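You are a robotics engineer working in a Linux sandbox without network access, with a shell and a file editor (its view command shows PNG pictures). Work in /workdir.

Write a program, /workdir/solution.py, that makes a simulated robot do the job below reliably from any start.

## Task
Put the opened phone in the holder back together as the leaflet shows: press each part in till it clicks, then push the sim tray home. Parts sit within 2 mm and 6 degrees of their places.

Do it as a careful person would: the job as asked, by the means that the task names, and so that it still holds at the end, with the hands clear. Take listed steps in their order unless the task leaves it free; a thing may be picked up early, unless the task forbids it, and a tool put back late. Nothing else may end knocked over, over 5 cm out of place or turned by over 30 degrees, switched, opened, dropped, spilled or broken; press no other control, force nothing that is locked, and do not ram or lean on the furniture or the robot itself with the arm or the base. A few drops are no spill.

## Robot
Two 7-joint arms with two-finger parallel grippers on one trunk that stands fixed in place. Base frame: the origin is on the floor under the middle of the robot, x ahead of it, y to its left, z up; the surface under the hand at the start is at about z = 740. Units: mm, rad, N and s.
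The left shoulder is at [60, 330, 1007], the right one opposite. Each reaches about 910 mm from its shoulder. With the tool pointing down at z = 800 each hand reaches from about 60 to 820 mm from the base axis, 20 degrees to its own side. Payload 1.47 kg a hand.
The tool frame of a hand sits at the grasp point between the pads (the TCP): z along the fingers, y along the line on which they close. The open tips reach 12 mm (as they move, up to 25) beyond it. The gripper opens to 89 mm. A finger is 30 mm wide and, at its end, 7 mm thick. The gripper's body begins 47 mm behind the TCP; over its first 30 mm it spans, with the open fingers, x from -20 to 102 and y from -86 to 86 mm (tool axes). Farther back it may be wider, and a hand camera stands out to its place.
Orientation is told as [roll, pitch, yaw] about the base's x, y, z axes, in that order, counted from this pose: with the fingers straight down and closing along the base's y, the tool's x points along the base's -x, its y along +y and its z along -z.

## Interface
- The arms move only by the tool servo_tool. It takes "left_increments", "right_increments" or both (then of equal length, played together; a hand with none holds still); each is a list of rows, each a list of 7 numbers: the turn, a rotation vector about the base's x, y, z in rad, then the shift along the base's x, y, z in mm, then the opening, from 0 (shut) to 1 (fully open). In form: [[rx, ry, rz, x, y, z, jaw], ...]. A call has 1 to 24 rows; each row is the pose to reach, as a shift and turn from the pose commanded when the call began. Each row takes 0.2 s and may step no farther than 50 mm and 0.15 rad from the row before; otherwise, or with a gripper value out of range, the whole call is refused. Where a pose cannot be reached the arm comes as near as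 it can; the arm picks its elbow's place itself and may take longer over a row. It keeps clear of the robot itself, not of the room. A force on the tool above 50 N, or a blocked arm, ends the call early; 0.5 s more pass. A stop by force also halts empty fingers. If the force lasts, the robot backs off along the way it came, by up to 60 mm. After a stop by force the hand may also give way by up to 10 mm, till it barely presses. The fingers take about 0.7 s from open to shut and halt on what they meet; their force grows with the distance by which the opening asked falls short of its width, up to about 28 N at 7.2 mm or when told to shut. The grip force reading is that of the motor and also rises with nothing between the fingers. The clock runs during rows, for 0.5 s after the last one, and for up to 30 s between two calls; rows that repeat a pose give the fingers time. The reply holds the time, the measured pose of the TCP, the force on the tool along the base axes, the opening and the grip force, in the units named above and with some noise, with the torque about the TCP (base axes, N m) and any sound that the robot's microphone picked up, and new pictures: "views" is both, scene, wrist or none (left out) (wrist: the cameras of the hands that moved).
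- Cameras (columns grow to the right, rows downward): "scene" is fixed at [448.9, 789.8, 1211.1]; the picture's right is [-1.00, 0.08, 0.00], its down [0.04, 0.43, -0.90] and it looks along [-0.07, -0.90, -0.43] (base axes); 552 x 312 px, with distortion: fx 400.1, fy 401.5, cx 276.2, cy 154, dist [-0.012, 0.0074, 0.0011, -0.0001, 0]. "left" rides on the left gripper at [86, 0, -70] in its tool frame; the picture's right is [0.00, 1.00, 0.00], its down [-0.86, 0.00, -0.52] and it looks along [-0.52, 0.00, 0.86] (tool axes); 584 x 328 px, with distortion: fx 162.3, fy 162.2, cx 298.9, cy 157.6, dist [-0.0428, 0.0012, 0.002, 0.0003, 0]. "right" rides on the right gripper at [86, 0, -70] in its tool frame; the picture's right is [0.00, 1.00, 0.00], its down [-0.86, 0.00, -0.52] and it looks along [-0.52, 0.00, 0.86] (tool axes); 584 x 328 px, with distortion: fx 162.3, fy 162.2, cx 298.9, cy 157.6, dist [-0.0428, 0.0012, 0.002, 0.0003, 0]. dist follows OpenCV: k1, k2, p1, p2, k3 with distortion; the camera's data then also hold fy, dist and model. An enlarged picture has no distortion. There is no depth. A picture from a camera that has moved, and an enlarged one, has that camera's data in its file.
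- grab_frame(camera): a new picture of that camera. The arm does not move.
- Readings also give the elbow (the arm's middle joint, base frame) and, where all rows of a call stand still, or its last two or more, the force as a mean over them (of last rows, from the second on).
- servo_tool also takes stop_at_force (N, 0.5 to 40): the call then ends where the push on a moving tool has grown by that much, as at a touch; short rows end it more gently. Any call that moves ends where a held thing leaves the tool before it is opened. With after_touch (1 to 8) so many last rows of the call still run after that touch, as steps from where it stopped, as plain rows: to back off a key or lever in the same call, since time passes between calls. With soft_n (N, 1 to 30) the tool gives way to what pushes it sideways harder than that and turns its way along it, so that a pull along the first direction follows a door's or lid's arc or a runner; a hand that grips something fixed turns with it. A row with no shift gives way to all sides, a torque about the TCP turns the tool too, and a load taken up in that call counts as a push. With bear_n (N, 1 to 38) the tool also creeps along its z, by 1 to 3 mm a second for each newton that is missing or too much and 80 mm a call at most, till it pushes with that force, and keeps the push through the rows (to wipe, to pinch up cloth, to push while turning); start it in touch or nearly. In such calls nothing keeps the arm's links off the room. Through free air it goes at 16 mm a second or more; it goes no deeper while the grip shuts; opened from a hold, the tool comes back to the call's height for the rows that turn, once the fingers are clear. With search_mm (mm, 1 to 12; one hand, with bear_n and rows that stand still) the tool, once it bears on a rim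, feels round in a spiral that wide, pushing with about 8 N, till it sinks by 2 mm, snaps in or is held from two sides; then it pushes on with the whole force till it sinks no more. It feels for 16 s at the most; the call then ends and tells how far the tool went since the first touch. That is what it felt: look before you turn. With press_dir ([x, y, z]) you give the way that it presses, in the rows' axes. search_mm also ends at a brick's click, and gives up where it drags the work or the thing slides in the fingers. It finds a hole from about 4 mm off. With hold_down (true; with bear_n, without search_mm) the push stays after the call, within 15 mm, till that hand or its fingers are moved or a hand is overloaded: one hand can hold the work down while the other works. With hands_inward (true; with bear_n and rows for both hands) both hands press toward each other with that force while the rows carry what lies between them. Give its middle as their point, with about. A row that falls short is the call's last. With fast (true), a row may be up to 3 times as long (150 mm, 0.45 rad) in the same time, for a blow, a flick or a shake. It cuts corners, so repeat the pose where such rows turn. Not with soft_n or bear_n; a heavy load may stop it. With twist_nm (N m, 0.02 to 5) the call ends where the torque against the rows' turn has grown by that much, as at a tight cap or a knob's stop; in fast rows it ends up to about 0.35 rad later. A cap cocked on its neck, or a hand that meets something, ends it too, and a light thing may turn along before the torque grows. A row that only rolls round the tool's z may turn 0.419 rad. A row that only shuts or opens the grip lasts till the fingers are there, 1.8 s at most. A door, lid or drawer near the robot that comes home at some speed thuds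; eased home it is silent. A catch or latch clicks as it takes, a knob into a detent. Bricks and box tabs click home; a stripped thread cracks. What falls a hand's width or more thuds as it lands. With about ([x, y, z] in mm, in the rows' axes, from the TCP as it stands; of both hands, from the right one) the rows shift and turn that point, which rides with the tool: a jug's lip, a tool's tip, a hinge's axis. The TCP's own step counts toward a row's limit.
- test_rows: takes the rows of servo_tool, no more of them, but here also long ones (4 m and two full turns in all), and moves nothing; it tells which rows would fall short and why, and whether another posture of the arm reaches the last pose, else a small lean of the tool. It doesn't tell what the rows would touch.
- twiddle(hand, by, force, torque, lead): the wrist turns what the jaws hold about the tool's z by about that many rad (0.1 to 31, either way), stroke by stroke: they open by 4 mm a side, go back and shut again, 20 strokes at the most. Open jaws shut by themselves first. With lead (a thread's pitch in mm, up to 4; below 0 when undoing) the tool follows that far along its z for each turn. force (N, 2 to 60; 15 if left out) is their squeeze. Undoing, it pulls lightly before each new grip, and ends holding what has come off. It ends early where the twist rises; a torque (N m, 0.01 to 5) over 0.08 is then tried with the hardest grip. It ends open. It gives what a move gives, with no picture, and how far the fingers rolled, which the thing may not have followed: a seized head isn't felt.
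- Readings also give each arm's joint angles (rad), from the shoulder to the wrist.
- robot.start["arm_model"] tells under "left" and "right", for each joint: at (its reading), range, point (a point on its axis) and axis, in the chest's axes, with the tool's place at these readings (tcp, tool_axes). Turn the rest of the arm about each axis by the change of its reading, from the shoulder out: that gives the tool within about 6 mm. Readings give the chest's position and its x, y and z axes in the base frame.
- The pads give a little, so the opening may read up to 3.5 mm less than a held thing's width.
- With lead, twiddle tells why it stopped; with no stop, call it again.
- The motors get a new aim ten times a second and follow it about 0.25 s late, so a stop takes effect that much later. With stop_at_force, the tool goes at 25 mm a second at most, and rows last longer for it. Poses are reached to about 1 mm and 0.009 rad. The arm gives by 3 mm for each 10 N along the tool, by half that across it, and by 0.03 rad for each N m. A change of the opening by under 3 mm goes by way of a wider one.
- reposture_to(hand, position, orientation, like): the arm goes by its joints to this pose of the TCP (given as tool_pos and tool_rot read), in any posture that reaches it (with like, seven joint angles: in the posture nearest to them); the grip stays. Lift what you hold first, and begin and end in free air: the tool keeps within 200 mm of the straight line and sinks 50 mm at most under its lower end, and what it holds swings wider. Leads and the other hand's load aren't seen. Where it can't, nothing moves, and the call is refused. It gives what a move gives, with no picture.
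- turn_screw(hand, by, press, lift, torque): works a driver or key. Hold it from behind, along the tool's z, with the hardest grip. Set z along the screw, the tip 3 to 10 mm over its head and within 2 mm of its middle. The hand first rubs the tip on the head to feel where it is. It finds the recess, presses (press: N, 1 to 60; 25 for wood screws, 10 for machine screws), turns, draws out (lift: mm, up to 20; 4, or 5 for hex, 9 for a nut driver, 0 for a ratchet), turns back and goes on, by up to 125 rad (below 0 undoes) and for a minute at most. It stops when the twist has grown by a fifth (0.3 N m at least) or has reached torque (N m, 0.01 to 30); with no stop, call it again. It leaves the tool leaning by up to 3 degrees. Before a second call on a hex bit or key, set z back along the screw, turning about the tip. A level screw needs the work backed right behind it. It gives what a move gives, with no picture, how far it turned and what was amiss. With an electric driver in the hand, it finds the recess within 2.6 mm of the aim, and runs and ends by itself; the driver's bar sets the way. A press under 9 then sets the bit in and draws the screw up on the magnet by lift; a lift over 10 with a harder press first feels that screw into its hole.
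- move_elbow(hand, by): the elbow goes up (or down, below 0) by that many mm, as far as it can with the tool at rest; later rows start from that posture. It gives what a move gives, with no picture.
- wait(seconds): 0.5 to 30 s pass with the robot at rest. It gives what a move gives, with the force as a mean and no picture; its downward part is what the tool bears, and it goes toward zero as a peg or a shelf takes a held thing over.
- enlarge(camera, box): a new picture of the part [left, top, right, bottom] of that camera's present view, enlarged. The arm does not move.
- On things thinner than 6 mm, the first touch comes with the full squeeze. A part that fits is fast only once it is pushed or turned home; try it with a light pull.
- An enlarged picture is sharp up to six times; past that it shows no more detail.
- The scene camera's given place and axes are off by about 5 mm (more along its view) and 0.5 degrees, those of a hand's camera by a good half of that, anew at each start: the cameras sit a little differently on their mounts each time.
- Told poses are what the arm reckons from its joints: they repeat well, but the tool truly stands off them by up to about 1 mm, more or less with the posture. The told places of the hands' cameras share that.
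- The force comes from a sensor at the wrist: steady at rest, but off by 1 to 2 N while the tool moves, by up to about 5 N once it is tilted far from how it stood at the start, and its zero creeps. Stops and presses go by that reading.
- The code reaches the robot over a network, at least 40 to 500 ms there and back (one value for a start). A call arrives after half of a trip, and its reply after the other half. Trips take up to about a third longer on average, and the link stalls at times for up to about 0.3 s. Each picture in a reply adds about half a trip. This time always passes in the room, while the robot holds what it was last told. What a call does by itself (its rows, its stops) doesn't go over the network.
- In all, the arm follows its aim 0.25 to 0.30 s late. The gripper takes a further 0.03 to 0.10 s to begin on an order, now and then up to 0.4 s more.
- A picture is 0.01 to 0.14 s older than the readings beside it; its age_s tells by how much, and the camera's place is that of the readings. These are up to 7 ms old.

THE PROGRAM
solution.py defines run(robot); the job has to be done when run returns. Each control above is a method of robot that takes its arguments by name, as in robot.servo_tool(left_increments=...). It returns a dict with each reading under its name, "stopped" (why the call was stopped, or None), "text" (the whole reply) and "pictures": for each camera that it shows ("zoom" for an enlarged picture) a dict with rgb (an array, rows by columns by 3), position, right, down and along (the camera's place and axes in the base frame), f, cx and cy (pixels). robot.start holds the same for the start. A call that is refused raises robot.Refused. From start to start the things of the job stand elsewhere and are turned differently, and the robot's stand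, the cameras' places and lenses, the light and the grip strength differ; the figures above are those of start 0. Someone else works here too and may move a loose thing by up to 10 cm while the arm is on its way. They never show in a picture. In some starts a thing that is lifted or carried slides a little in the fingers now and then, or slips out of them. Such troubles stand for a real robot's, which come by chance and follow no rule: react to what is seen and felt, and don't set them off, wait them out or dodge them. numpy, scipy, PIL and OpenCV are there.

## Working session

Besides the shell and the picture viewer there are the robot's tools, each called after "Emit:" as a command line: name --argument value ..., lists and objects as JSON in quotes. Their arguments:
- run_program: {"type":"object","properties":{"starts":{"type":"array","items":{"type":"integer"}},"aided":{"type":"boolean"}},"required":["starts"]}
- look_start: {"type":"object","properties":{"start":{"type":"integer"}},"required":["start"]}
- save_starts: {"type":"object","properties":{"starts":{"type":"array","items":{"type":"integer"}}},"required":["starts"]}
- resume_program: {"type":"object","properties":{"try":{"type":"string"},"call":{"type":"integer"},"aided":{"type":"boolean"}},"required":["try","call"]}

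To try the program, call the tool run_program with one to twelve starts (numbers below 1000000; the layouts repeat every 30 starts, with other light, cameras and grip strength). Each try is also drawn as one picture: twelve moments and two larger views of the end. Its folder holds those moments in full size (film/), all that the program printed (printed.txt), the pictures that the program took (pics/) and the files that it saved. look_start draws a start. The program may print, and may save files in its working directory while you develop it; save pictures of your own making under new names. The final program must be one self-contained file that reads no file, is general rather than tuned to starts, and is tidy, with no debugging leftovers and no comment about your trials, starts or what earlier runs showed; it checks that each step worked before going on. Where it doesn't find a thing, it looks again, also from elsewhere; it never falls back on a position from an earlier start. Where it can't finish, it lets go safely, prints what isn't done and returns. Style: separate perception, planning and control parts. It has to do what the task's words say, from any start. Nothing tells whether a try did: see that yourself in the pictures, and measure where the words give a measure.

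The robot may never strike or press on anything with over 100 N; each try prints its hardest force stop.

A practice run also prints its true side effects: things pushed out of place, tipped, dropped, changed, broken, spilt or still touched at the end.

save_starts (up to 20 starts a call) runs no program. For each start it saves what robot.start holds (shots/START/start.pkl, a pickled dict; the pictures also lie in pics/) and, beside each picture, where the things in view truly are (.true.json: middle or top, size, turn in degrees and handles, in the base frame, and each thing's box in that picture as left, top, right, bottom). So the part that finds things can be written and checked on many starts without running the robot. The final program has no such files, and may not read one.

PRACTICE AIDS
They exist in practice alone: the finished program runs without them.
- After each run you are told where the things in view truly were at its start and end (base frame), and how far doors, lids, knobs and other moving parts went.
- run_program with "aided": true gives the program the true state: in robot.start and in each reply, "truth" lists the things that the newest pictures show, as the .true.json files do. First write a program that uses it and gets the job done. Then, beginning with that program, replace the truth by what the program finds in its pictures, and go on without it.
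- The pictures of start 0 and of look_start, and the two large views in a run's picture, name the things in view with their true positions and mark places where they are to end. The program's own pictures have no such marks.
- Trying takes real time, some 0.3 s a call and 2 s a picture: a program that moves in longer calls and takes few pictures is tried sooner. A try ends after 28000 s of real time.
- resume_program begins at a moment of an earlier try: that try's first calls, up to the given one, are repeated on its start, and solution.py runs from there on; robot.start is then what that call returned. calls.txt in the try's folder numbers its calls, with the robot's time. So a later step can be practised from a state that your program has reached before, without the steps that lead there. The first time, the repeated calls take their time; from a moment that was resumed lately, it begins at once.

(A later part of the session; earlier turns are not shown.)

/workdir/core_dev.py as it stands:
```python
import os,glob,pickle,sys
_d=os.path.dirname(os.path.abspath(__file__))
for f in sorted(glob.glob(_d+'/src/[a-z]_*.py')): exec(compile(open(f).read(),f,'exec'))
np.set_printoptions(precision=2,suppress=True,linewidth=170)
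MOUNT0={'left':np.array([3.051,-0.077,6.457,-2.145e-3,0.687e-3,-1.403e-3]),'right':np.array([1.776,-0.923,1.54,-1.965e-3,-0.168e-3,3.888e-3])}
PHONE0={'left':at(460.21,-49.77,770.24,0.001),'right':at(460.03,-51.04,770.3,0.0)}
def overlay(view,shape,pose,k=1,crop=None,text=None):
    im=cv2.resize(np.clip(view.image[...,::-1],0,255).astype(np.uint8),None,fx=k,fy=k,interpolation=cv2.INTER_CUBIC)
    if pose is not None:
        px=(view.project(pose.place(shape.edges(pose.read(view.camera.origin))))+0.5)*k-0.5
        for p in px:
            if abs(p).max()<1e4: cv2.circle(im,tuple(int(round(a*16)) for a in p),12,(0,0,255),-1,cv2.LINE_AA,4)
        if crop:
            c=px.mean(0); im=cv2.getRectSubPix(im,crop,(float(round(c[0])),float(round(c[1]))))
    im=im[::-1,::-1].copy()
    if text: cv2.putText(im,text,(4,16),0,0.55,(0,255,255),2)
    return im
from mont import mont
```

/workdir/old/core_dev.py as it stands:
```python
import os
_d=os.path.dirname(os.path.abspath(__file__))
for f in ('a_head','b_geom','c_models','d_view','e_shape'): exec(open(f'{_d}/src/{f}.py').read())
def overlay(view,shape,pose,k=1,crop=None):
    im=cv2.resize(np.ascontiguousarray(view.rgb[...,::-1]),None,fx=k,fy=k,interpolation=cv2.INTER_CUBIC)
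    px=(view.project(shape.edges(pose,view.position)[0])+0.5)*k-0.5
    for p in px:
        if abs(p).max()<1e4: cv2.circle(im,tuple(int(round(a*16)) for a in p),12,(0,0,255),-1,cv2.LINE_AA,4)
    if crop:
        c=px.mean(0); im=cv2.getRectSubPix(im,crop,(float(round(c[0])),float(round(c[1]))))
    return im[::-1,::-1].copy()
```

```bash
cd /workdir && cat src/a_* src/b_* src/c_* src/d_*
```

```text
"""Refit the opened phone: find each part, set it in its place, press it till it clicks, push the sim tray home.

Units are mm, rad and N. The phone, the mats and the parts each have a frame of their own: u points to the phone's top
end, v to its left and z up, from the phone's floor or from the thing's underside. A hand's frame sits at its TCP, with
z up when the fingers point down, y along their closing line, and the camera on the -x side.
"""
import copy
from collections import namedtuple
from itertools import product

import cv2
import numpy as np
from scipy.optimize import least_squares
from scipy.spatial.transform import Rotation


# ---------------------------------------------------------------------------------------------------------------------
# Geometry
# ---------------------------------------------------------------------------------------------------------------------

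QUARTER = np.pi / 2


def wrap(angle, period=2 * np.pi):
    return (angle + period / 2) % period - period / 2


def turn(yaw):
    c, s = np.cos(yaw), np.sin(yaw)
    return np.array([[c, -s, 0], [s, c, 0], [0, 0, 1]])


class Frame:
    """A rigid pose. `a * b` is the pose b, given in the frame a."""

    def __init__(self, origin, axes):
        self.origin, self.axes = np.array(origin, float), np.array(axes, float)

    def __mul__(self, inner):
        return Frame(self.place(inner.origin), self.axes @ inner.axes)

    def inverse(self):
        return Frame(-self.origin @ self.axes, self.axes.T)

    def place(self, points):
        """Points of this frame in the outer frame."""
        return np.asarray(points, float) @ self.axes.T + self.origin

    def read(self, points):
        """Points of the outer frame in this frame."""
        return (np.asarray(points, float) - self.origin) @ self.axes

    def shifted(self, shift):
        return Frame(self.origin + shift, self.axes)

    def raised(self, height):
        return self.shifted([0, 0, height])

    def nudged(self, step):
        """Shifted by step[:3] and turned by the rotation vector step[3:], both in its own axes."""
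        return self * Frame(step[:3], cv2.Rodrigues(np.array(step[3:], float))[0])

    def step_to(self, other):
        """The step by which `nudged` leads to the other pose."""
        return np.append(self.read(other.origin), Rotation.from_matrix(self.axes.T @ other.axes).as_rotvec())

    def levelled(self):
        return at(*self.origin, self.yaw)

    @property
    def yaw(self):
        return np.arctan2(self.axes[1, 0] - self.axes[0, 1], self.axes[0, 0] + self.axes[1, 1])

    @property
    def tilt(self):
        return np.arccos(np.clip(self.axes[2, 2], -1, 1))


def at(x=0.0, y=0.0, z=0.0, yaw=0.0, pitch=0.0, roll=0.0):
    return Frame([x, y, z], Rotation.from_euler("xyz", [roll, pitch, yaw]).as_matrix())


# ---------------------------------------------------------------------------------------------------------------------
# The phone, the mats and the parts
# ---------------------------------------------------------------------------------------------------------------------

Slab = namedtuple("Slab", "u v length width corner bottom top colour")

SILVER, BLACK, WHITE, COPPER = (185, 176, 170), (50, 50, 53), (240, 235, 238), (200, 128, 98)
TEAL, SLATE, BLUE, GREY = (75, 160, 162), (70, 70, 72), (70, 140, 205), (150, 148, 152)

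LOOKS = {
    "main board": [
        (0, 0, 33, 46, 1, 0, 1, (50, 112, 75)), (3.6, 11.5, 21.5, 19.1, 0, 1.1, 2.05, SILVER),
        (5.3, -11, 18.6, 20, 0, 1.1, 2.05, SILVER), (5, -9.5, 10.1, 11.1, 0, 2.15, 2.15, COPPER),
        (-13.4, 14.4, 2.55, 9.3, 0, 1.35, 1.35, SILVER), (-13.4, -12.05, 2.2, 7.35, 0, 1.35, 1.35, SILVER)],
    "large camera": [
        (0, 0, 14.9, 14.9, 0.3, 0, 3.9, SILVER), (0, 0, 12, 12, 6, 4.2, 4.9, BLACK),
        (0, 0, 4.2, 4.2, 2.1, 5.15, 5.15, SILVER), (0, 0, 3, 3, 1.5, 5.15, 5.15, BLACK)],
    "small camera": [
        (0, 0, 11.9, 11.9, 0.3, 0, 3.6, (195, 150, 75)), (0, 0, 9.6, 9.6, 4.8, 3.85, 4.5, BLACK),
        (0, 0, 3.4, 3.4, 1.7, 4.75, 4.75, SILVER), (0, 0, 2.4, 2.4, 1.2, 4.75, 4.75, BLACK)],
    "earpiece": [(0, 0, 7, 16, 0.3, 0, 3.15, BLACK), (0, 0, 3.8, 12.2, 1.9, 3.5, 3.5, COPPER)],
    "vibration motor": [(0, 0, 10, 10, 5, 0, 3, (165, 165, 172)), (0, 0, 8.1, 8.1, 4.05, 3.6, 3.6, (210, 62, 60))],
    "charging board": [
        (0, 0, 18, 30, 1, 0, 1.1, (55, 80, 150)), (-3, 8, 8.1, 10.1, 0, 1.3, 3.1, SILVER),
        (-5.3, -4.55, 7.3, 8.7, 0.8, 1.7, 3.75, SILVER), (5.5, 0, 3.7, 9.9, 0, 1.2, 3.3, BLACK),
        (5.5, 0, 2.55, 8.4, 0, 3.4, 3.4, SILVER)],
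    "loudspeaker": [
        (0, 0, 18, 20, 0.8, 0, 3.95, (62, 63, 68)), (2.4, 0, 9.2, 14.1, 1.5, 4.5, 4.5, SILVER),
        (-6.5, 0, 3.15, 14.15, 0, 4.5, 4.5, WHITE)],
    "battery": [
        (0, 0, 77.6, 57.8, 0.5, 0, 3.5, (185, 180, 180)), (36.4, 0, 4.8, 57.6, 0, 4.2, 4.2, (215, 168, 45)),
        (36, -22.1, 6, 6, 0, 4.3, 4.3, BLACK)],
    "ribbon": [
        (0, 0, 98.1, 12.1, 0, 0.1, 0.3, (195, 120, 60)), (46.7, 0, 4, 10.1, 0, 0.35, 0.35, SILVER),
        (-46.7, 0, 4, 10.1, 0, 0.35, 0.35, SILVER)],
    "shield": [
        (4, 0, 24, 44, 2, 0.6, 0.9, (66, 66, 70)), (-10.5, 13, 11, 18, 1, 0.6, 0.9, (66, 66, 70)),
        *[(u, v, 2.9, 2.9, 1.45, 1, 1, SILVER) for u in (13, -5) for v in (19.05, -19.6)]],
    "cover": [(0, 0, 158, 75, 9, 0, 3, (55, 160, 165)), (56.7, 25.5, 37.3, 18, 7, 4, 4.8, BLACK)],
    "sim tray": [
        (0, 0, 15, 27.4, 1, 0, 1.35, (85, 158, 158)), (0, 5, 8.9, 12.3, 0.5, 1.35, 1.35, WHITE),
        (0, 5, 7.1, 9, 1.2, 1.35, 1.35, (202, 157, 78))],
    "battery bed": [
        (-13, 0, 66, 48, 0, 0, 0, SLATE), *[(-13, v, 54.1, 8.1, 0, 0.05, 0.05, (190, 205, 230)) for v in (17, -17)]],
    "left mat": [(0, 0, 200, 210, 8, 0, 4, BLUE)],
    "right mat": [(0, 0, 240, 230, 8, 0, 4, BLUE)],
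}
LOOKS["phone"] = [(0, 0, 158, 75, 9, 0, 4.5, TEAL), (0, 0, 152, 70, 6, 4.5, 0, GREY), *LOOKS["battery bed"],
                  (47.5, -10.1, 35, 48, 0, 0, 2, SLATE), (47.5, -22, 16.3, 24, 0, 2.05, 2.05, SILVER)]

TABLE = 740.0       # about where the table's top is; the heights that matter are felt
PHONE_FLOOR = 30.2  # above the table
PHONE_BACK = -2.2   # the phone's underside, the walls of its pockets and its rim, above its floor
WALL = 1.8
RIM = 5.1
COVER_TOP = 6.8

# side:     the hand that works the part, and so the mat that it lies on
# rest:     its pedestal, in the mat's frame
# seat:     its place, in the phone's frame
# symmetry: how many turns of it look alike
# grips:    the hand's yaw in its frame, the best first
# hold:     where the middle of the fingers' lower edge is when they grip it
# crown:    the point of its top that is felt and pressed
Part = namedtuple("Part", "name side rest seat symmetry grips hold crown")

PARTS = [  # in the leaflet's order
    Part("main board", "left", at(60, 55, 14.2), at(47.5, -10.1, 2.05), 1, (1, 0), (0, 0, -3), (1, 0, 2.1)),
    Part("large camera", "left", at(60, -15, 14.2), at(66, 25.5), 4, (0, 1), (0, 0, -1.2), (0, 0, 5.1)),
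    Part("small camera", "left", at(60, -70, 14.2), at(46.5, 25.5), 4, (0, 1), (0, 0, -1.5), (0, 0, 4.75)),
    Part("earpiece", "left", at(0, -70, 14.2), at(71.5, -9), 2, (1, 0), (0, 0, -1.8), (-1.2, 0, 3.45)),
    Part("vibration motor", "left", at(-60, -70, 14.2), at(-65.5, 28), 0, (1, 0), (0, 0, -2), (0, -1.5, 3.6)),
    Part("charging board", "left", at(-60, 55, 14.2), at(-65.5, 4.5), 1, (1, 0), (0, 0, -3.5), (0, 0, 3.3)),
    Part("loudspeaker", "left", at(-60, -15, 14.2), at(-65.5, -23.2), 1, (1, 0), (0, 0, -1), (0, 0, 4.5)),
    Part("battery", "right", at(58, 68, 14.2), at(-12.5, 0), 1, (0,), (0, 0, -0.8), (0, 0, 4.2)),
    Part("ribbon", "left", at(0, 35, 14.1, QUARTER), at(-13.4, 4.3, 4.2), 2, (0,), (0, 0, -4), (0, 0, 0.3)),
    Part("shield", "right", at(-30, 68, 14.2), at(47.5, -10.1, 4.2), 1, (0,), (4, 0, -3.5), (3, 0, 1)),
    Part("cover", "right", at(0, -52, 17.2), at(0, 0, 3.1), 1, (0,), (0, 0, -1), (0, 0, 3.7)),
    Part("sim tray", "right", at(-88, 72, 14.2), at(47.55, -23.8, 0.05), 1, (-1,), (0, -18, -6), (0, 0, 1.35)),
]
RIBBON, SHIELD, COVER, TRAY = PARTS[-4:]
SIDE = 37.5                         # half the phone's width
MOUTH = TRAY.seat * at(0, -27.4)    # the tray with its nose at the slot


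# ---------------------------------------------------------------------------------------------------------------------
# Perception: pictures, shapes and how to match them
# ---------------------------------------------------------------------------------------------------------------------

class View:
    """A picture and its camera, whose x is the picture's right, y its down and z the way it looks.

    `mount` is the step from the told camera to the true one, `white` the colour that a grey thing has in the picture.
    """

    def __init__(self, picture, mount=np.zeros(6), white=np.ones(3)):
        left, _, right = np.linalg.svd(np.stack([picture[k] for k in ("right", "down", "along")], 1))
        self.told = Frame(picture["position"], left @ right)
        self.camera = self.told.nudged(mount)
        self.focal = np.array([picture["f"], picture.get("fy", picture["f"])], float)
        self.centre = np.array([picture["cx"], picture["cy"]], float)
        self.dist = picture.get("dist")
        self.image = (picture["rgb"] / white).astype(np.float32)
        self.smooth = cv2.GaussianBlur(self.image, (0, 0), 0.8)
        self.size = np.array(self.image.shape[1::-1])

    def project(self, points, camera=None):
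        local = (camera or self.camera).read(points)
        depth = np.maximum(local[..., 2], 1e-3)
        x, y = local[..., 0] / depth, local[..., 1] / depth
        if self.dist is not None:
            k1, k2, p1, p2, k3 = self.dist
            r2 = np.minimum(x * x + y * y, 6.0)
            radial = 1 + r2 * (k1 + r2 * (k2 + r2 * k3))
            x, y = (x * radial + 2 * p1 * x * y + p2 * (r2 + 2 * x * x),
                    y * radial + 2 * p2 * x * y + p1 * (r2 + 2 * y * y))
        return np.stack([x, y], -1) * self.focal + self.centre

    def inside(self, pixels, margin=0):
        return np.all((pixels >= margin) & (pixels <= self.size - 1 - margin), axis=-1)

    def sample(self, pixels, image=None):
        """The colours at a two-dimensional array of pixels."""
        pixels = np.clip(pixels, -10, self.size + 10).astype(np.float32)
        return cv2.remap(self.smooth if image is None else image, pixels[..., 0], pixels[..., 1], cv2.INTER_CUBIC,
                         borderMode=cv2.BORDER_REPLICATE)

    def scale(self, point):
        """Pixels per mm at that point."""
        return self.focal[0] / max(self.camera.read(point)[2], 1.0)

    def plan(self, plane, count, cell):
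        """The picture laid flat on a frame's xy plane, `count` cells to each side, and which of the cells it shows."""
        x, y = np.meshgrid(*[np.arange(-count, count + 1) * cell] * 2)
        pixels = self.project(plane.place(np.stack([x, y, 0 * x], -1)))
        image = cv2.GaussianBlur(self.image, (0, 0), max(0.35 * cell * self.scale(plane.origin), 0.3))
        return self.sample(pixels, image), self.inside(pixels)

    def slide(self, pose, z):
        """The pose moved along the line of sight to the height z."""
        ray = pose.origin - self.camera.origin
        return pose.shifted(ray * (z - pose.origin[2]) / ray[2])
```

```bash
cd /workdir && cat src/e_* src/f_* src/g_*
```

```text
def tint(colours):
    """Colours without their brightness; dark ones count as nearly grey."""
    colours = np.asarray(colours, float)
    return (colours + 12) / (colours.sum(-1, keepdims=True) + 36)


class Shape:
    """What a thing looks like: slabs with rounded corners, listed from the lowest up, and points along their edges."""

    def __init__(self, slabs):
        self.slabs = [Slab(*s) for s in slabs]
        self.height = max(s.top for s in self.slabs)
        colours = np.array([s.colour for s in self.slabs], float)
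        tables = []
        for i, slab in enumerate(self.slabs):
            points, normals = self.rim(slab, np.clip((slab.length + slab.width) / 30, 0.5, 2.5))
            inner, outer = self.slab_at(points - 0.2 * normals), self.slab_at(points + 0.2 * normals)
            contrast = (colours[outer] - colours[i]) * (outer >= 0)[:, None]
            keep = (inner == i) & (outer < i) & ((outer < 0) | contrast.any(1))
            heights = np.tile([slab.bottom, slab.top], (len(points), 1))
            tables.append(np.column_stack([points, normals, heights, contrast])[keep])
        self.points, self.normals, self.heights, contrast = np.split(np.vstack(tables), [2, 4, 6], axis=1)
        self.contrast = contrast / np.maximum(np.linalg.norm(contrast, axis=1, keepdims=True), 1)
        self.radius = np.hypot(*self.points.T).max()
        spots = np.mgrid[-1:1:31j, -1:1:31j].reshape(2, -1).T * (abs(self.points).max(0) - 0.5)
        owner = self.slab_at(spots)
        self.spots = np.column_stack([spots, [self.slabs[i].top for i in owner]])[owner >= 0]
        self.tints = tint(colours[owner[owner >= 0]])

    @staticmethod
    def rim(slab, spacing):
        """Points along a slab's outline and the outward normals there; sharp corners are left out."""
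        half = np.array([slab.length, slab.width]) / 2 - slab.corner
        points, normals = [], []
        for quarter in range(4):
            normal = np.round(turn(quarter * QUARTER)[:2, 0])
            along = np.array([-normal[1], normal[0]])
            reach = abs(along) @ half
            count = int(round(2 * reach / spacing))
            for t in (np.arange(count) + 0.5) / max(count, 1) * 2 - 1:
                points.append(normal * (half + slab.corner) + along * t * max(reach - 0.2, 0))
                normals.append(normal)
            count = int(round(slab.corner * QUARTER / spacing)) if slab.corner > 0.9 else 0
            for angle in (quarter + (np.arange(count) + 0.5) / max(count, 1)) * QUARTER:
                normals.append(turn(angle)[:2, 0])
                points.append((normal + along) * half + slab.corner * normals[-1])
        return np.array(points) + [slab.u, slab.v], np.array(normals)

    def slab_at(self, points):
        """The uppermost slab at each point, or -1."""
        found = np.full(points.shape[:-1], -1)
        for i, s in enumerate(self.slabs):
            over = np.maximum(abs(points - [s.u, s.v]) - (np.array([s.length, s.width]) / 2 - s.corner), 0)
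            found[np.hypot(over[..., 0], over[..., 1]) <= s.corner] = i
        return found

    @property
    def outline(self):
        return np.column_stack([self.points, self.heights[:, 1]])

    def only(self, test):
        """The shape cut down to the points that pass a test."""
        shape, keep = copy.copy(self), test(self.outline)
        shape.spots, shape.tints = self.spots[test(self.spots)], self.tints[test(self.spots)]
        shape.points, shape.normals = self.points[keep], self.normals[keep]
        shape.heights, shape.contrast = self.heights[keep], self.contrast[keep]
        return shape

    def edges(self, eye):
        """The edge points as seen from a point of the shape's frame: a slab's foot toward the eye, else its top."""
        facing = ((eye[:2] - self.points) * self.normals).sum(1) > 0
        return np.column_stack([self.points, np.where(facing, *self.heights.T)])


class Trace:
    """The edges of a picture that lie within `reach` pixels of where a shape at a pose has its own."""

    def __init__(self, view, shape, pose, reach):
        points = shape.edges(pose.read(view.camera.origin))
        normals = np.column_stack([shape.normals, np.zeros(len(points))])
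        pixels = view.project(pose.place(points))
        along = view.project(pose.place(points + 0.1 * np.cross([0, 0, 1], normals))) - pixels
        along /= np.maximum(np.linalg.norm(along, axis=1, keepdims=True), 1e-9)
        across = np.stack([-along[:, 1], along[:, 0]], 1)
        across *= np.sign(((view.project(pose.place(points + 0.1 * normals)) - pixels) * across).sum(1, keepdims=True))
        steps = np.arange(-reach - 1, reach + 1.01, 0.5)
        lines = pixels[:, None] + steps[:, None] * across[:, None]
        profile = np.mean([view.sample(lines + side * along[:, None]) for side in (-1.2, 0, 1.2)], axis=0)
        change, steps = profile[:, 2:] - profile[:, :-2], steps[1:-1]
        strength = np.where(shape.contrast.any(1)[:, None], (change * shape.contrast[:, None]).sum(2),
                            np.linalg.norm(change, axis=2))
        middle = strength[:, 1:-1]
        peak = (middle >= strength[:, :-2]) & (middle > strength[:, 2:]) & (middle > 3)
        merit = np.sqrt(abs(middle)) * peak * np.exp(-0.5 * (steps[1:-1] / reach) ** 2)
        rows, best = np.arange(len(pixels)), merit.argmax(1) + 1
        before, top, after = (strength[rows, best + k] for k in (-1, 0, 1))
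        offset = steps[best] + np.clip((before - after) / np.minimum(before - 2 * top + after, -1e-6), -2, 2) / 4
        shown = view.inside(pixels, 3)
        found = shown & peak.any(1)
        self.view, self.points, self.across = view, points[found], across[found]
        self.pixels = (pixels + offset[:, None] * across)[found]
        self.expected = max(shown.sum(), len(points) / 3)

    def errors(self, pose, camera=None):
        return ((self.view.project(pose.place(self.points), camera) - self.pixels) * self.across).sum(1)


Match = namedtuple("Match", "pose score colour")


def fit(view, shape, start, prior, freedom):
    """Lay the shape's edges on the picture's, from the pose `start`.

    The pose is held to `prior` by the six spreads in `freedom`. The match tells the shares of edges and of colours
    that agree.
    """
    step, freedom = prior.step_to(start), np.array(freedom, float)
    for reach in (8, 5, 3, 3):
        trace = Trace(view, shape, prior.nudged(step), reach)
        for _ in range(3):
            errors = trace.errors(prior.nudged(step))
            slopes = np.stack([trace.errors(prior.nudged(step + d)) - errors for d in np.eye(6) * 1e-4], 1) * 1e4
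            weights = 150 / trace.expected / (1 + (errors / (reach / 5)) ** 2)
            step -= np.linalg.solve(slopes.T * weights @ slopes + np.diag(freedom ** -2),
                                    slopes.T * weights @ errors + step / freedom ** 2)
    pose = prior.nudged(step)
    pixels = view.project(pose.place(shape.spots))
    alike = np.linalg.norm(tint(view.sample(pixels[None])[0]) - shape.tints, axis=1) < 0.1
    shown = view.inside(pixels)
    return Match(pose, (abs(trace.errors(pose)) < 1).sum() / trace.expected, alike[shown].sum() / max(shown.sum(), 1))


def search(view, shape, guess, radius, swing, count):
    """The likeliest poses of the shape within `radius` and `swing` of the guess, by how the edges run."""
    cell = max(shape.radius / 32, radius / 300, 0.3, 0.7 / view.scale(guess.origin))
    half, span = int(shape.radius / cell + 5 / cell) + 2, int(radius / cell) + 1
    level = shape.heights.mean()
    image, shown = view.plan(guess * at(z=level), span + half, cell)
    image = np.sqrt(np.maximum(image, 0))
    dx, dy = (cv2.Sobel(image, cv2.CV_32F, *order) / 8 for order in ((1, 0), (0, 1)))
    xx, xy, yy = (dx * dx).sum(2), (dx * dy).sum(2), (dy * dy).sum(2)
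    grain = np.stack([xx - yy, 2 * xy], -1) * (shown / (xx + yy + 0.1))[..., None].astype(np.float32)
    yaws = np.linspace(-swing, swing, 2 * int(np.ceil(swing * shape.radius / cell / 2.2)) + 1)
    scores = []
    for yaw in yaws:
        eye = (guess * at(yaw=yaw)).read(view.camera.origin)
        points = shape.edges(eye)
        points += (points - eye) * ((level - points[:, 2]) / (points[:, 2] - eye[2]))[:, None]
        column, row = np.clip(np.round((points @ turn(yaw).T)[:, :2] / cell).astype(int), -half, half).T + half
        angle = 2 * (np.arctan2(shape.normals[:, 1], shape.normals[:, 0]) + yaw)
        pattern = np.zeros((2 * half + 1, 2 * half + 1, 2), np.float32)
        np.add.at(pattern, (row, column), np.stack([np.cos(angle), np.sin(angle)], 1))
        scores.append(cv2.matchTemplate(grain, cv2.GaussianBlur(pattern, (0, 0), 0.7), cv2.TM_CCORR))
    scores, poses = np.array(scores), []
    for _ in range(count):
        index, row, column = np.unravel_index(scores.argmax(), scores.shape)
        poses.append(guess * at((column - span) * cell, (row - span) * cell, 0, yaws[index]))
        scores[abs(wrap(yaws - yaws[index])) < 0.5, max(row - 4, 0):row + 5, max(column - 4, 0):column + 5] = -np.inf
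    return poses


SHAPES = {name: Shape(slabs) for name, slabs in LOOKS.items()}

LYING = (20, 20, 0.02, 1e-3, 1e-3, 0.5)  # spreads of a pose: flat, at a known height


def locate(view, name, guess, radius, swing, freedom=LYING, count=3):
    """The best match of the named thing within `radius` and `swing` of the guess."""
    shape = SHAPES[name]
    starts = search(view, shape, guess, radius, swing, count)
    return max((fit(view, shape, start, guess if swing < 1 and radius < 20 else start, freedom) for start in starts),
               key=lambda match: match.score + match.colour / 2)


def phone_with(parts):
    """The marks by which the phone is known while these parts are in it."""
    slabs = list(LOOKS["battery bed"])
    for part in (part for part in parts if part is not RIBBON):
        u, v, z = part.seat.origin
        foot = PHONE_BACK if part is COVER else None
        for s in SHAPES[part.name].slabs:
            slabs.append(s._replace(u=s.u + u, v=s.v + v, bottom=foot or max(s.bottom + z, WALL), top=s.top + z))
            foot = None
    return Shape(slabs)


def unhidden(points, eye, gap, held, half):
    """Which points the camera at `eye` sees past the fingers and a held thing of that half size, in the hand's frame."""
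    def meet(plane):
        lens, ends = plane.read(eye), plane.read(points)
        return (lens + (ends - lens) * (lens[2] / np.maximum(lens[2] - ends[:, 2:], 1)))[:, :2]

    x, y = meet(at(z=-tip_depth(gap))).T
    behind_fingers = (x > -18) & (abs(y) < gap / 2 + 20 + 0.5 * x)
    behind_thing = np.all(abs(meet(held)) < np.add(half, 5), axis=1)
    return (x > -102) & (x < 70) & (abs(y) < 150 + x / 2) & ~behind_fingers & ~behind_thing


def white_of(view):
    """The colour of the table in a picture, scaled to a mean of one."""
    plan, shown = view.plan(at(*view.camera.origin[:2], TABLE).shifted([120, 0, 0]), 60, 5)
    colours = plan[shown]
    pale = colours[colours.min(1) >= np.percentile(colours.min(1), 60)]
    white = np.median(pale, axis=0)
    return white / white.mean()


def calibrate(views, phone, floor):
    """The camera's mount and the phone's pose, from views of the battery bed at several yaws and its felt height."""
    bed, count = SHAPES["battery bed"], len(views)
    traces = [Trace(view, bed, locate(view, "battery bed", phone, 16, 0.06, (9, 9, 9, .02, .02, .1)).pose, 3)
              for view in views]

    def errors(x):
        mount, pose, slips = x[:6], at(x[6], x[7], floor, x[8]), x[9:].reshape(count, 3)
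        seen = [t.errors(pose, t.view.told.nudged(mount).shifted(slip)) for t, slip in zip(traces, slips)]
        return np.concatenate([*seen, slips.ravel() / 0.15, mount[:3] / 8, mount[3:] / 0.005])

    x = np.concatenate([np.zeros(6), phone.origin[:2], [phone.yaw], np.zeros(3 * count)])
    x = least_squares(errors, x, x_scale="jac", loss="soft_l1").x
    result = least_squares(errors, x, x_scale="jac", loss="cauchy")
    x = result.x
    return x[:6], at(x[6], x[7], floor, x[8]), np.mean(abs(result.fun) < 1)


# ---------------------------------------------------------------------------------------------------------------------
# Planning
# ---------------------------------------------------------------------------------------------------------------------

FINGER = 15.0  # half the width of a finger
OPEN = 88.8    # the widest opening
LEANS = np.radians(np.arange(0, 35, 2))

Grip = namedtuple("Grip", "hand width")  # the hand's pose in the part's frame, and the part's width between the pads


class Trouble(Exception):
    """A step that did not work."""


def tip_depth(gap):
    """How far the fingertips reach beyond the TCP."""
    return np.interp(gap, [0, 8.1, 18.1, 35.9, 58.1, 75.8, OPEN], [24.3, 24.9, 25.1, 24.1, 21.3, 16.8, 12.2])


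CORNER = np.array([0.5 - FINGER, 0, -tip_depth(0)])  # the corner of the shut fingertips that feels and presses


class Reach:
    """Which poses an arm can take, with its elbow still a little bent."""

    def __init__(self, start, side):
        model = start["arm_model"][side]
        shoulder, elbow, wrist = (np.array(model["point"][i]) for i in (1, 3, 5))
        self.shoulder = np.array(start["chest position"]) + shoulder @ np.array(start["chest axes"])
        self.length = np.linalg.norm(elbow - shoulder) + np.linalg.norm(wrist - elbow) - 12
        self.tool = abs((wrist - model["tcp"]) @ model["tool_axes"][2])
        self.offset = np.sqrt(np.sum((wrist - model["tcp"]) ** 2) - self.tool ** 2)
        self.outward = 1 if side == "left" else -1

    def yaw(self, pose):
        """The pose's yaw, counted within the turn that the wrist allows."""
        middle = self.outward * 2.3
        return middle + wrap(pose.yaw - middle)

    def allows(self, pose):
        x, y, z = pose.read(self.shoulder)
        return np.hypot(z - self.tool, np.hypot(x, y) - self.offset) < self.length and abs(self.yaw(pose)) < 4.8

    def lean_to(self, spot, place, least=0.0):
        """The hand pose that brings a spot of the hand to a level frame, leaning outward no more than it must."""
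        for lean in np.maximum(LEANS, least):
            pose = place * at(pitch=-lean) * at(*-np.array(spot))
            if self.allows(pose) and self.allows(pose.raised(25)):
                return pose
        raise Trouble("it is out of reach")


def grips_of(part):
    """The ways to hold a part, the best first. Leaning fingers hold it near their low corner."""
    body = SHAPES[part.name].slabs[0]
    for half_turn, lean, quarters, sign in product((0, 2), LEANS, part.grips, (-1, 1)):
        width = body.length if quarters % 2 else body.width
        hold = at(*part.hold, (quarters + half_turn) * QUARTER)
        if part is not TRAY:
            hand = hold * at(pitch=sign * lean) * at(-sign * (FINGER - 3) * (lean > 0))
        elif half_turn == 0 and lean < 0.25:
            hand = (hold * at(-FINGER) * at(pitch=sign * lean) * at(FINGER)).raised(sign * lean * FINGER + lean * 5)
        else:
            continue
        yield Grip(hand * at(z=tip_depth(width)), width)


def plan_grip(reach, part, pose, goal):
    """A grip with which the arm reaches both the part where it lies and the pose where it is let go."""
    for grip in grips_of(part):
        if all(reach.allows((place * grip.hand).raised(up)) for place in (pose, goal) for up in (0, 25)):
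            return grip
    raise Trouble("no grip reaches both the part and its place")
```

```bash
cd /workdir && cat src/h_* src/i_*
```

```text
# ---------------------------------------------------------------------------------------------------------------------
# Control
# ---------------------------------------------------------------------------------------------------------------------

class Arm:
    """One arm with its gripper and camera."""

    def __init__(self, robot, side):
        self.robot, self.side, self.reply = robot, side, robot.start
        self.reach = Reach(robot.start, side)
        self.aim, self.opening = self.pose, self.gap
        self.lens = View(robot.start["pictures"][side])
        self.eye = self.pose.inverse() * self.lens.told
        self.mount, self.white = np.zeros(6), white_of(self.lens)
        self.clicks = self.pops = 0

    def read(self, name):
        return np.array(self.reply[f"{self.side}_{name}"], float)

    @property
    def pose(self):
        return at(*self.read("tool_pos"), *self.read("tool_rot")[::-1])

    @property
    def gap(self):
        return float(self.read("finger_gap"))

    def holds(self, width):
        return self.read("grip_force") > 1.5 and abs(self.gap - width) < 1.5

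    def play(self, poses, openings=None, **options):
        """Send poses as the rows of one call. Tells why the call was stopped, if it was."""
        rows = [[*Rotation.from_matrix(pose.axes @ self.aim.axes.T).as_rotvec().tolist(),
                 *(pose.origin - self.aim.origin).tolist(), float(opening / OPEN)]
                for pose, opening in zip(poses, openings or [self.opening] * len(poses))]
        self.reply = self.robot.servo_tool(**{f"{self.side}_increments": rows}, **options)
        heard = " ".join(line for line in self.reply["text"].splitlines() if line.startswith("heard"))
        if heard or self.reply["stopped"] and "stop_at_force" not in options:
            note("   !", heard, self.reply["stopped"] if "stop_at_force" not in options else "")
        self.clicks += "snap" in heard or "click" in heard
        self.pops += "pop" in heard
        miss = poses[-1].step_to(self.pose)
        astray = np.linalg.norm(miss[:3]) > 2 or np.linalg.norm(miss[3:]) > 0.03
        free = np.linalg.norm(self.read("wrist_force")) < 2.5
        self.aim = self.pose if self.reply["stopped"] or astray and free else poses[-1]
        return self.reply["stopped"]

    def path(self, start, goal, pace):
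        """Poses from start to goal, at most `pace` mm apart, turning the way that the wrist allows."""
        first, last = self.reach.yaw(start), self.reach.yaw(goal)
        lean = at(yaw=-first).axes @ start.axes
        tilt = Rotation.from_matrix(at(yaw=-last).axes @ goal.axes @ lean.T).as_rotvec()
        shift = goal.origin - start.origin
        count = int(max(np.linalg.norm(shift) / pace, (abs(last - first) + np.linalg.norm(tilt)) / 0.13)) + 1
        return [Frame(start.origin + t * shift,
                      turn(first + t * (last - first)) @ Rotation.from_rotvec(t * tilt).as_matrix() @ lean)
                for t in np.arange(1, count + 1) / count]

    def move(self, *goals, pace=40, opening=None, rest=1, **options):
        """Go through the goals in straight lines. Tells why the arm was stopped, if it was."""
        if opening is not None:
            self.opening = float(np.clip(opening, 0, OPEN))
        poses = [pose for start, goal in zip((self.aim, *goals), goals) for pose in self.path(start, goal, pace)]
        poses += poses[-1:] * rest
        for part in np.array_split(poses, (len(poses) - 1) // 22 + 1):
            if self.play(list(part), **options):
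                break
        return self.reply["stopped"]

    def travel(self, goal, height, opening=None):
        """Go up to the height, across, and down to the goal."""
        over = [pose.raised(max(height - pose.origin[2], 0)) for pose in (self.aim, goal)]
        return self.move(*over, goal, pace=30, opening=opening)

    def ease_fingers(self, opening):
        """Move the fingers slowly: shut at speed, they tip a thin part over."""
        openings = [*np.linspace(self.opening, opening, 13)[1:], opening, opening]
        self.opening = opening
        self.play([self.aim] * len(openings), openings)

    def feel(self, shift, force=2.0, pace=0.8):
        """Creep by the shift till the push has grown by the force. Tells whether it did."""
        return bool(self.move(self.aim.shifted(shift), pace=pace, rest=0, stop_at_force=force))

    def settle(self, goal, tolerance, hop=(0, 0, 3)):
        """The arm lands with some scatter: hop off and land again till it is within the tolerances of the goal."""
        for _ in range(8):
            miss = self.pose.origin - goal.origin
            if np.all(abs(miss) <= tolerance):
                break
            if self.move(goal.shifted(hop), goal, pace=4, stop_at_force=4):
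                break

    def look_around(self):
        return View(self.robot.grab_frame(camera=self.side)["pictures"][self.side], self.mount, self.white)

    def look(self, pose, radius):
        """An enlarged picture of what lies within the radius of a pose."""
        return self.look_at(pose.place([radius * turn(angle)[:, 0] for angle in np.arange(8) * np.pi / 4]))

    def look_at(self, points, margin=0):
        """An enlarged picture of some points."""
        pixels = self.lens.project(points, (self.pose * self.eye).nudged(self.mount))
        size = self.lens.size * np.clip(((np.ptp(pixels, axis=0) + 2 * margin) / self.lens.size).max(), 1 / 6, 1)
        corner = np.clip((pixels.min(0) + pixels.max(0) - size) / 2, 0, self.lens.size - size)
        for _ in range(3):
            reply = self.robot.enlarge(camera=self.side, box=[*corner.tolist(), *(corner + size).tolist()])
            view = View(reply["pictures"]["zoom"], self.mount, self.white)
            if np.linalg.norm((self.pose * self.eye).origin - view.told.origin) < 0.8:
                break
            note("   unsteady", (self.pose * self.eye).origin - view.told.origin)
            self.play([self.aim] * 3)
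        return view


# ---------------------------------------------------------------------------------------------------------------------
# The job
# ---------------------------------------------------------------------------------------------------------------------

PRESS_LEAN = 0.35
SQUEEZE = {"battery": 3.5, "cover": 4}
MISS = {}


def note(*words):
    pass


def convincing(match):
    return match.score > 0.6 and match.colour > 0.45


class Hand:
    """The work of one arm. The two arms reckon places a little differently, so each keeps its own measurements."""

    def __init__(self, robot, side, fitted):
        self.arm, self.fitted = Arm(robot, side), fitted
        self.phone = self.mat = None

    @property
    def table(self):
        return TABLE if self.phone is None else self.phone.origin[2] - PHONE_FLOOR

    def go(self, goal, opening=None):
        """Travel clear above everything on the table."""
        stopped = self.arm.travel(goal, self.table + 76, opening)
        if stopped:
            raise Trouble(stopped)

    def park(self):
        self.go(at(330, 400 * self.arm.reach.outward, self.table + 240), OPEN)

    def view_from(self, point, height, yaw=0.0):
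        """Bring the open hand over a point, or as near to that as it reaches upright."""
        pose = at(point[0], point[1], self.table + height, yaw)
        while not self.arm.reach.allows(pose):
            pose = pose.shifted((self.arm.reach.shoulder - pose.origin) * [0.01, 0.01, 0])
        self.go(pose, OPEN)

    def touch(self, point, slack, force=2.0):
        """Lower a corner of the shut fingers onto a point whose height is known within the slack. Gives its height."""
        pose = self.arm.reach.lean_to(CORNER, at(*point), PRESS_LEAN)
        self.go(pose.raised(slack + 4), 0)
        self.arm.move(pose.raised(slack), pace=4, stop_at_force=4)
        if not self.arm.feel([0, 0, -2 * slack], force):
            raise Trouble("the fingers felt nothing there")
        return self.arm.pose.place(CORNER)[2]

    # --- finding things

    def survey(self, name, z, near):
        """Find the phone or a mat in wide pictures, from several places if need be."""
        for shift in ((-120, 0), (-200, 90), (-200, -90), (0, 0)):
            self.view_from(np.add(near[:2], shift), 230)
            match = locate(self.arm.look_around(), name, at(*near[:2], z), 260, np.pi, count=5)
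            note("survey", name, match)
            if match.score > 0.55 and match.colour > 0.55:
                return match.pose
        raise Trouble(f"the {name} is not to be seen")

    def measure_phone(self):
        """Find the phone, and from it how the camera sits on the hand."""
        arm = self.arm
        rough = self.survey("phone", TABLE + PHONE_FLOOR, (560, 0))
        views = []
        for back, height, yaw in ((95, 130, 0), (13, 90, 2.5), (13, 90, 1.0), (13, 90, -0.5)):
            self.view_from(rough.place([-back, 0, 0]), height, yaw * arm.reach.outward)
            views.append(arm.look(rough * at(-13), 52))
        seen = locate(views[-1], "battery bed", rough, 16, 0.06, (9, 9, 9, 1e-3, 1e-3, 0.1)).pose
        floor = self.touch(seen.place([-30, 0, 0]), 10)
        arm.mount, phone, agreement = calibrate(views, rough, floor)
        note("phone", phone, arm.mount * [1, 1, 1, 1e3, 1e3, 1e3], agreement)
        if agreement < 0.75:
            raise Trouble("the pictures of the phone do not agree")
        self.phone = phone

    def approach(self, goal, part, held):
        """Carry a part to the hand pose that `goal` gives in the phone's frame, and find the phone anew from there.

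        The arm's reckoning shifts with its posture, so the phone is measured in the posture that will be used. Where
        the part would hide it, the hand looks from a little aside.
        """
        arm, marks = self.arm, phone_with(self.fitted)
        body, eye = SHAPES[part.name].slabs[0], arm.eye.nudged(arm.mount).origin
        for aside in (0, 30, 60, 90, 120):
            stand = goal.shifted([0, aside * arm.reach.outward, aside / 4])
            shown = marks.only(lambda p: unhidden(stand.read(p), eye, arm.gap, held, (body.length / 2, body.width / 2)))
            if len(shown.points) < 0.3 * len(marks.points):
                continue
            self.go(self.phone * stand)
            view = arm.look_at(self.phone.place(shown.outline), 8)
            starts = [self.phone * at(u, v) for u, v in ((0, 0), (2.5, 0), (-2.5, 0), (0, 2.5), (0, -2.5))]
            match = max((fit(view, shown, start, self.phone, (3, 3, 3, 0.003, 0.003, 0.01)) for start in starts),
                        key=lambda m: m.score)
            note("approach", part.name, aside, match, view, self.phone, dict(shown=shown.outline, n=len(self.fitted), hand=(arm.pose.origin, arm.pose.axes), held=(held.origin, held.axes), gap=arm.gap), arm.read("joint angles")[:2])
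            if match.score > 0.5:
                self.phone = match.pose.levelled()
                stopped = arm.move(self.phone * goal, pace=20) if aside else None
                if stopped:
                    raise Trouble(stopped)
                return
        raise Trouble("the phone is not to be seen")

    def inspect(self, part, guess, radius=10):
        """Look closely at where a part is thought to lie, and feel its height. Gives its pose, or None."""
        shape = SHAPES[part.name]
        self.go(self.arm.reach.lean_to((0, 0, -55), at(*guess.origin)), OPEN)
        view = self.arm.look(guess, shape.radius + radius)
        match = locate(view, part.name, guess, radius, 0.12 if part.symmetry else 0, (20, 20, 1, 1e-3, 1e-3, 0.5))
        note("inspect", part.name, match, view, guess)
        if not convincing(match):
            return None
        top = self.touch(match.pose.place(part.crown), 4.5)
        pose = view.slide(match.pose, top - part.crown[2])
        note("felt", pose.origin[2] - self.table, "seen", match.pose.origin[2] - self.table)
        return fit(view, shape, pose, pose, LYING).pose

    def find(self, part):
        pose = self.mat and self.inspect(part, self.mat * part.rest)
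        if pose is None:
            last = self.mat or self.phone.shifted([0, 240 * self.arm.reach.outward, 0])
            seen = self.survey(f"{part.side} mat", self.table, last.origin)
            self.mat = seen * at(yaw=wrap(seen.yaw - last.yaw, QUARTER) + last.yaw - seen.yaw)
            pose = self.inspect(part, self.mat * part.rest)
        if pose is None:
            raise Trouble("it is not to be seen")
        return pose

    def in_hand(self, part, grip, held, sag=0.7):
        """See how the part sits between the fingers. `held` is its pose in the hand's frame as last known."""
        if not self.arm.holds(grip.width):
            raise Trouble("it left the fingers")
        guess = self.arm.pose * held
        view = self.arm.look(guess, SHAPES[part.name].radius + 4)
        across = abs(held.axes[1, :2])
        freedom = (*(1.5 - across), sag, 0.1, 0.1, 0.02)
        match = locate(view, part.name, guess, 4, 0, freedom)
        note("in hand", part.name, match, view, guess)
        return self.arm.pose.inverse() * match.pose if match.score > 0.5 else held

    def see_in_phone(self, part):
        """Where the part lies, in the frame of its seat."""
        seat = self.phone * part.seat
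        view = self.arm.look(seat, SHAPES[part.name].radius + 6)
        match = locate(view, part.name, seat.raised(1), 5, 0.15 if part.symmetry else 0, (5, 5, 0.3, 0.05, 0.05, 0.2))
        note("in phone", part.name, match, view, seat)
        return seat.inverse() * match.pose if match.score > 0.5 else None

    # --- moving things

    def reach_for(self, part, pose, grip):
        """Lower the open fingers round a part, after a last look at it. Gives its pose."""
        arm = self.arm
        self.go((pose * grip.hand).raised(16 - min(part.hold[2] + 3, 0)), grip.width + 14)
        view = arm.look(pose, SHAPES[part.name].radius + 5)
        match = locate(view, part.name, pose, 4, 0.05 if part.symmetry else 0, (1, 1, 0.02, 1e-3, 1e-3, 0.05))
        note("before grip", part.name, match, view, pose)
        if not convincing(match):
            raise Trouble("it is no longer where it was")
        hand = match.pose * grip.hand
        if arm.move(hand, pace=3.5, opening=grip.width + 7, stop_at_force=3):
            raise Trouble("the fingers met something on their way down")
        arm.settle(hand, (0.6, 0.6, 0.5))
        return match.pose

    def lift(self, grip):
        arm = self.arm
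        note("grip", arm.gap, arm.read("grip_force"), round(np.degrees(grip.hand.tilt)))
        arm.move(*(arm.aim.raised(up) for up in (4, 8, 20)), pace=12, rest=0)
        if not arm.holds(grip.width):
            raise Trouble("it did not stay in the fingers")

    def pick(self, part, pose, grip):
        """Grip a part and lift it. Gives its pose in the hand's frame."""
        pose = self.reach_for(part, pose, grip)
        self.arm.ease_fingers(grip.width - SQUEEZE.get(part.name, 2.5))
        held = self.arm.pose.inverse() * pose
        held.origin[1] = grip.hand.inverse().origin[1]
        self.lift(grip)
        return held

    def set_down(self, part, grip, held):
        """Lower the part over its place till the fingers or the part touch, and let it go."""
        arm = self.arm
        self.approach((part.seat * grip.hand).raised(14), part, held)
        seat = self.phone * part.seat * at(*MISS.get(part.name, ()))
        now = (arm.pose * self.in_hand(part, grip, held)).levelled()
        hand = at(*seat.origin[:2], now.origin[2] - 3, seat.yaw) * now.inverse() * arm.pose
        arm.move(hand, pace=4)
        for _ in range(4):
            touched = arm.feel([0, 0, -14], 1.5)
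            miss = (arm.pose.origin - hand.origin)[:2]
            note("down", touched, miss, min(self.phone.read(arm.pose.place([[x, 0, -tip_depth(arm.gap)] for x in (-15, 15)]))[:, 2]))
            if not arm.holds(grip.width):
                raise Trouble("it left the fingers")
            if np.hypot(*miss) < 0.4:
                break
            arm.move(Frame([*hand.origin[:2], arm.pose.origin[2] + 3], hand.axes), pace=4)
        arm.ease_fingers(grip.width + 4)
        arm.move(arm.aim.raised(4), arm.aim.raised(30), pace=16)

    def press(self, part):
        """Press on the part, harder each time, till it clicks."""
        arm, clicks = self.arm, self.arm.clicks
        crown = (self.phone * part.seat).place(part.crown)
        height = self.touch(crown + [0, 0, 1], 4, 3)
        note("press", 3, height - crown[2], arm.clicks - clicks)
        for force in (5, 9, 15):
            if arm.clicks > clicks:
                break
            arm.feel([0, 0, -3 - 0.7 * force], force)
            note("press", force, arm.pose.place(CORNER)[2] - crown[2], arm.clicks - clicks)
        return arm.clicks > clicks

    def fit_part(self, part):
        pose = self.find(part)
        grip = plan_grip(self.arm.reach, part, pose, self.phone * part.seat)
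        self.set_down(part, grip, self.pick(part, pose, grip))
        self.see_in_phone(part)
        return self.press(part)

    # --- the sim tray

    def see_tray(self, guess, sag):
        view = self.arm.look(guess, 18)
        match = locate(view, TRAY.name, guess, 4, 0, (2, 2, sag, 0.1, 0.2, 0.05))
        note("tray", TRAY.name, match, view, guess)
        if match.score < 0.5:
            raise Trouble("it is not to be seen between the fingers")
        return view, match.pose

    def grip_tray(self, pose, grip):
        """Grip the tray again and again till it stays flat. Gives its pose in the hand's frame, and how far off the
        camera is when it judges the tray's distance by its size."""
        arm = self.arm
        pose = self.reach_for(TRAY, pose, grip)
        for _ in range(4):
            arm.ease_fingers(grip.width - 2.5)
            view, seen = self.see_tray(pose, 3)
            if seen.tilt < 0.05:
                break
            arm.ease_fingers(grip.width + 5)
        else:
            raise Trouble("it tips over in the fingers")
        flat = view.slide(seen, pose.origin[2])
        held = arm.pose.inverse() * flat
        offset = (flat.origin - seen.origin) @ arm.pose.axes
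        self.lift(grip)
        return held, offset

    def feel_cover(self, grip):
        """The height of the phone's floor, by a touch on the cover with the tips that reach below the held tray."""
        arm = self.arm
        tips = [[x, 0, -tip_depth(grip.width)] for x in (-FINGER, FINGER)]
        hand = self.phone * at(TRAY.seat.origin[0]) * grip.hand
        top = self.phone.origin[2] + COVER_TOP
        hand = hand.raised(top - hand.place(tips)[:, 2].min())
        self.go(hand.raised(9))
        arm.move(hand.raised(4), pace=4, stop_at_force=4)
        if not arm.feel([0, 0, -8]):
            raise Trouble("the fingers did not feel the cover")
        return arm.pose.place(tips)[:, 2].min() - COVER_TOP

    def slide_in(self, grip, held, offset):
        """Feed the held tray into its slot as far as the fingers allow. Gives its pose there."""
        arm = self.arm
        floor = self.feel_cover(grip)
        self.approach(MOUTH * at(0, -8) * held.inverse(), TRAY, held)
        note("floor felt - seen", floor - self.phone.origin[2])
        self.phone = at(*self.phone.origin[:2], floor, self.phone.yaw)
        seen = self.see_tray(arm.pose * held.shifted(-offset), 1)[1]
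        held = (arm.pose.inverse() * seen).shifted(offset)
        mouth, inward = self.phone * MOUTH, self.phone.axes[:, 1]

        def feed(distance, force):
            arm.feel(distance * inward, force)
            note("slot", mouth.read((arm.pose * held).origin), arm.read("wrist_force"))
            return mouth.read((arm.pose * held).origin)[1]

        for height in (0, 0.4, -0.4, 0.8, -0.8, 1.2, -1.2, 1.7, -1.7):
            hand = mouth * at(0, -4, height) * held.inverse()
            arm.move(hand, pace=4)
            arm.settle(hand, (0.35, 1, 0.2), hop=-3 * inward)
            depth = feed(11, 1.5)
            for _ in range(2):
                if 1.2 < depth < 5:  # caught on the edge of the floor inside
                    arm.move(arm.aim.shifted(-0.7 * inward).raised(0.35))
                    depth = feed(5, 3)
            if depth > 5 and feed(15.5 - depth, 4) > 12:
                return arm.pose * held
            arm.move(arm.aim.shifted(-(mouth.read((arm.pose * held).origin)[1] + 4) * inward), pace=3)
            if not arm.holds(grip.width):
                raise Trouble("it left the fingers")
        raise Trouble("it does not enter its slot")

    def push_home(self, tray, lean):
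        """Push on the end of the tray, lightly: a hard push at the phone's side would spring the cover."""
        arm, inward = self.arm, self.phone.axes[:, 1]
        height = self.phone.read(tray.origin)[2] - 0.3
        ready = self.phone * at(TRAY.seat.origin[0], -SIDE - 19, height, -QUARTER, max(lean, 0.3)) * at(*-CORNER)
        arm.move(ready, opening=0, pace=6, rest=4)
        arm.feel(22 * inward, 3, 1.2)
        left = -SIDE - self.phone.read(arm.pose.place(CORNER))[1]
        note("pushed", left, self.phone.read(arm.pose.place(CORNER))[2] - height)
        arm.move(arm.aim.shifted(-10 * inward), pace=8)
        return left < 0.8

    def fit_tray(self):
        arm = self.arm
        pose = self.find(TRAY)
        grip = plan_grip(arm.reach, TRAY, pose, self.phone * MOUTH * at(0, 15))
        tray = self.slide_in(grip, *self.grip_tray(pose, grip))
        arm.ease_fingers(grip.width + 8)
        arm.move(*(arm.aim.shifted(-back * self.phone.axes[:, 1]) for back in (6, 20)), pace=8)
        view = arm.look(tray, 18)
        match = fit(view, SHAPES[TRAY.name].only(lambda p: p[:, 1] < -8), tray, tray, (1, 2, 0.3, 0.05, 0.02, 0.03))
        note("tail", TRAY.name, match, view, tray)
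        return self.push_home(tray, grip.hand.tilt)
```

```bash
cd /workdir && ls runs | tail -8; sed -n 1,22p runs/028_start27/notes.txt | grep -v unsteady | cut -c1-170; echo; sed -n 1,22p runs/028_start8/notes.txt | grep -v unsteady| cut -c1-170; cat sh.py
```

```text
026_start3
027_start6
028_start1
028_start12
028_start15
028_start27
028_start6
028_start8
survey phone [659.   49.4 770.2  -0.4] s0.79 c0.91
phone [660.34  50.09 769.91   0.1 ] [-0.01 -1.47 -1.52 -0.58 -2.88 -2.38] 1.00
survey phone [659.   43.6 770.2  -0.5] s0.76 c0.89
phone [659.    49.28 769.12   0.08] [ 1.85 -0.75  4.3  -1.34  5.72 -1.99] 1.00
===== main board 37.9
survey left mat [681.1 288.7 739.7 -19. ] s1.00 c0.77
inspect main board [ 0.7  1.2  0.7  0.  -0.  -0.2] s0.86 c0.89 #0
felt 14.60 seen 14.88
before grip main board [-0.2 -0.1 -0.  -0.  -0.  -0.1] s0.95 c0.92 #1
grip 32.70 4.7 0
approach main board 0 [ 0.5  0.1  0.4 -0.1  0.  -0. ] s1.00 c1.00 [ 3.07 -1.47] #2
in hand main board [ 0.6  0.   0.  -0.3 -0.7 -0.5] s0.93 c0.86 #3
down False [ 2.31 24.3 ] 6.69
down True [ 0.51 18.4 ] 4.35
down True [-0.29 15.5 ] 4.55

survey phone [563.8 -49.5 770.2  -0.3] s0.81 c0.95
phone [559.93 -49.61 770.22   0.04] [-1.4  -1.83  1.38  5.17 -0.02  0.01] 1.00
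survey phone [558.3 -50.1 770.2  -0.3] s0.85 c0.95
phone [559.88 -48.64 770.4   -0.01] [ 0.07 -0.58 -1.94 -2.21  2.34 -0.1 ] 1.00
===== main board 38.9
survey left mat [555.3 169.1 740.  -25.8] s1.00 c0.77
inspect main board [ 0.3  0.7 -0.1  0.  -0.  -0.2] s0.85 c0.90 #0
felt 14.05 seen 14.06
before grip main board [ 0.3  0.2  0.  -0.  -0.  -0. ] s0.92 c0.84 #1
grip 32.90 4.3 0
approach main board 0 [ 0.3  0.3 -0.2  0.  -0.   0. ] s1.00 c1.00 [ 3.06 -1.46] #2
in hand main board [ 0.2  0.3  0.1 -0.1 -0.9 -0.6] s0.91 c0.84 #3
down False [ 2.23 20.41] 7.49
down True [ 1.63 18.01] 4.19
down True [ 1.63 18.01] 4.19
down True [ 2.13 17.61] 4.19
in phone main board [ 2.9 -4.7  0.9  1.4  1.7  0.8] s0.35 c0.49 #4
# usage: sh.py run cols scale [filters or #index]
from core_dev import *
def load(run):
    d=sorted(glob.glob(f'runs/{run}*'))[-1] if run!='-' else sorted(glob.glob('runs/*'))[-1]; L=[]
    with open(d+'/log.pkl','rb') as f:
        while 1:
            try: L.append(pickle.load(f))
            except EOFError: break
    for e in L:
        o,a=e['camera']; e['view']=View(dict(rgb=e['img'],position=o,right=a[:,0],down=a[:,1],along=a[:,2],f=e['focal'][0],fy=e['focal'][1],cx=e['centre'][0],cy=e['centre'][1],dist=e['dist']))
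        for k in ('pose','guess'): e[k]=e[k] and Frame(*e[k])
    return L
def shape_of(e): return phone_with(PARTS[:e['n']]).only(lambda p:(abs(p[:,None]-e['shown']).sum(2)<1e-6).any(1)) if 'shown' in e else SHAPES.get(e['name'])
if __name__=='__main__':
    ims=[]
    for i,e in enumerate(load(sys.argv[1])):
        t=f"{e['tag']} {e['name']}"
        if len(sys.argv)>4 and not any(a in t or a==str(i) for a in sys.argv[4:]): continue
        ims.append(overlay(e['view'],shape_of(e),e['pose'],text=f'{i} {t}'))
    mont(ims,int(sys.argv[2]),'pics/a.png',scale=float(sys.argv[3]))
```

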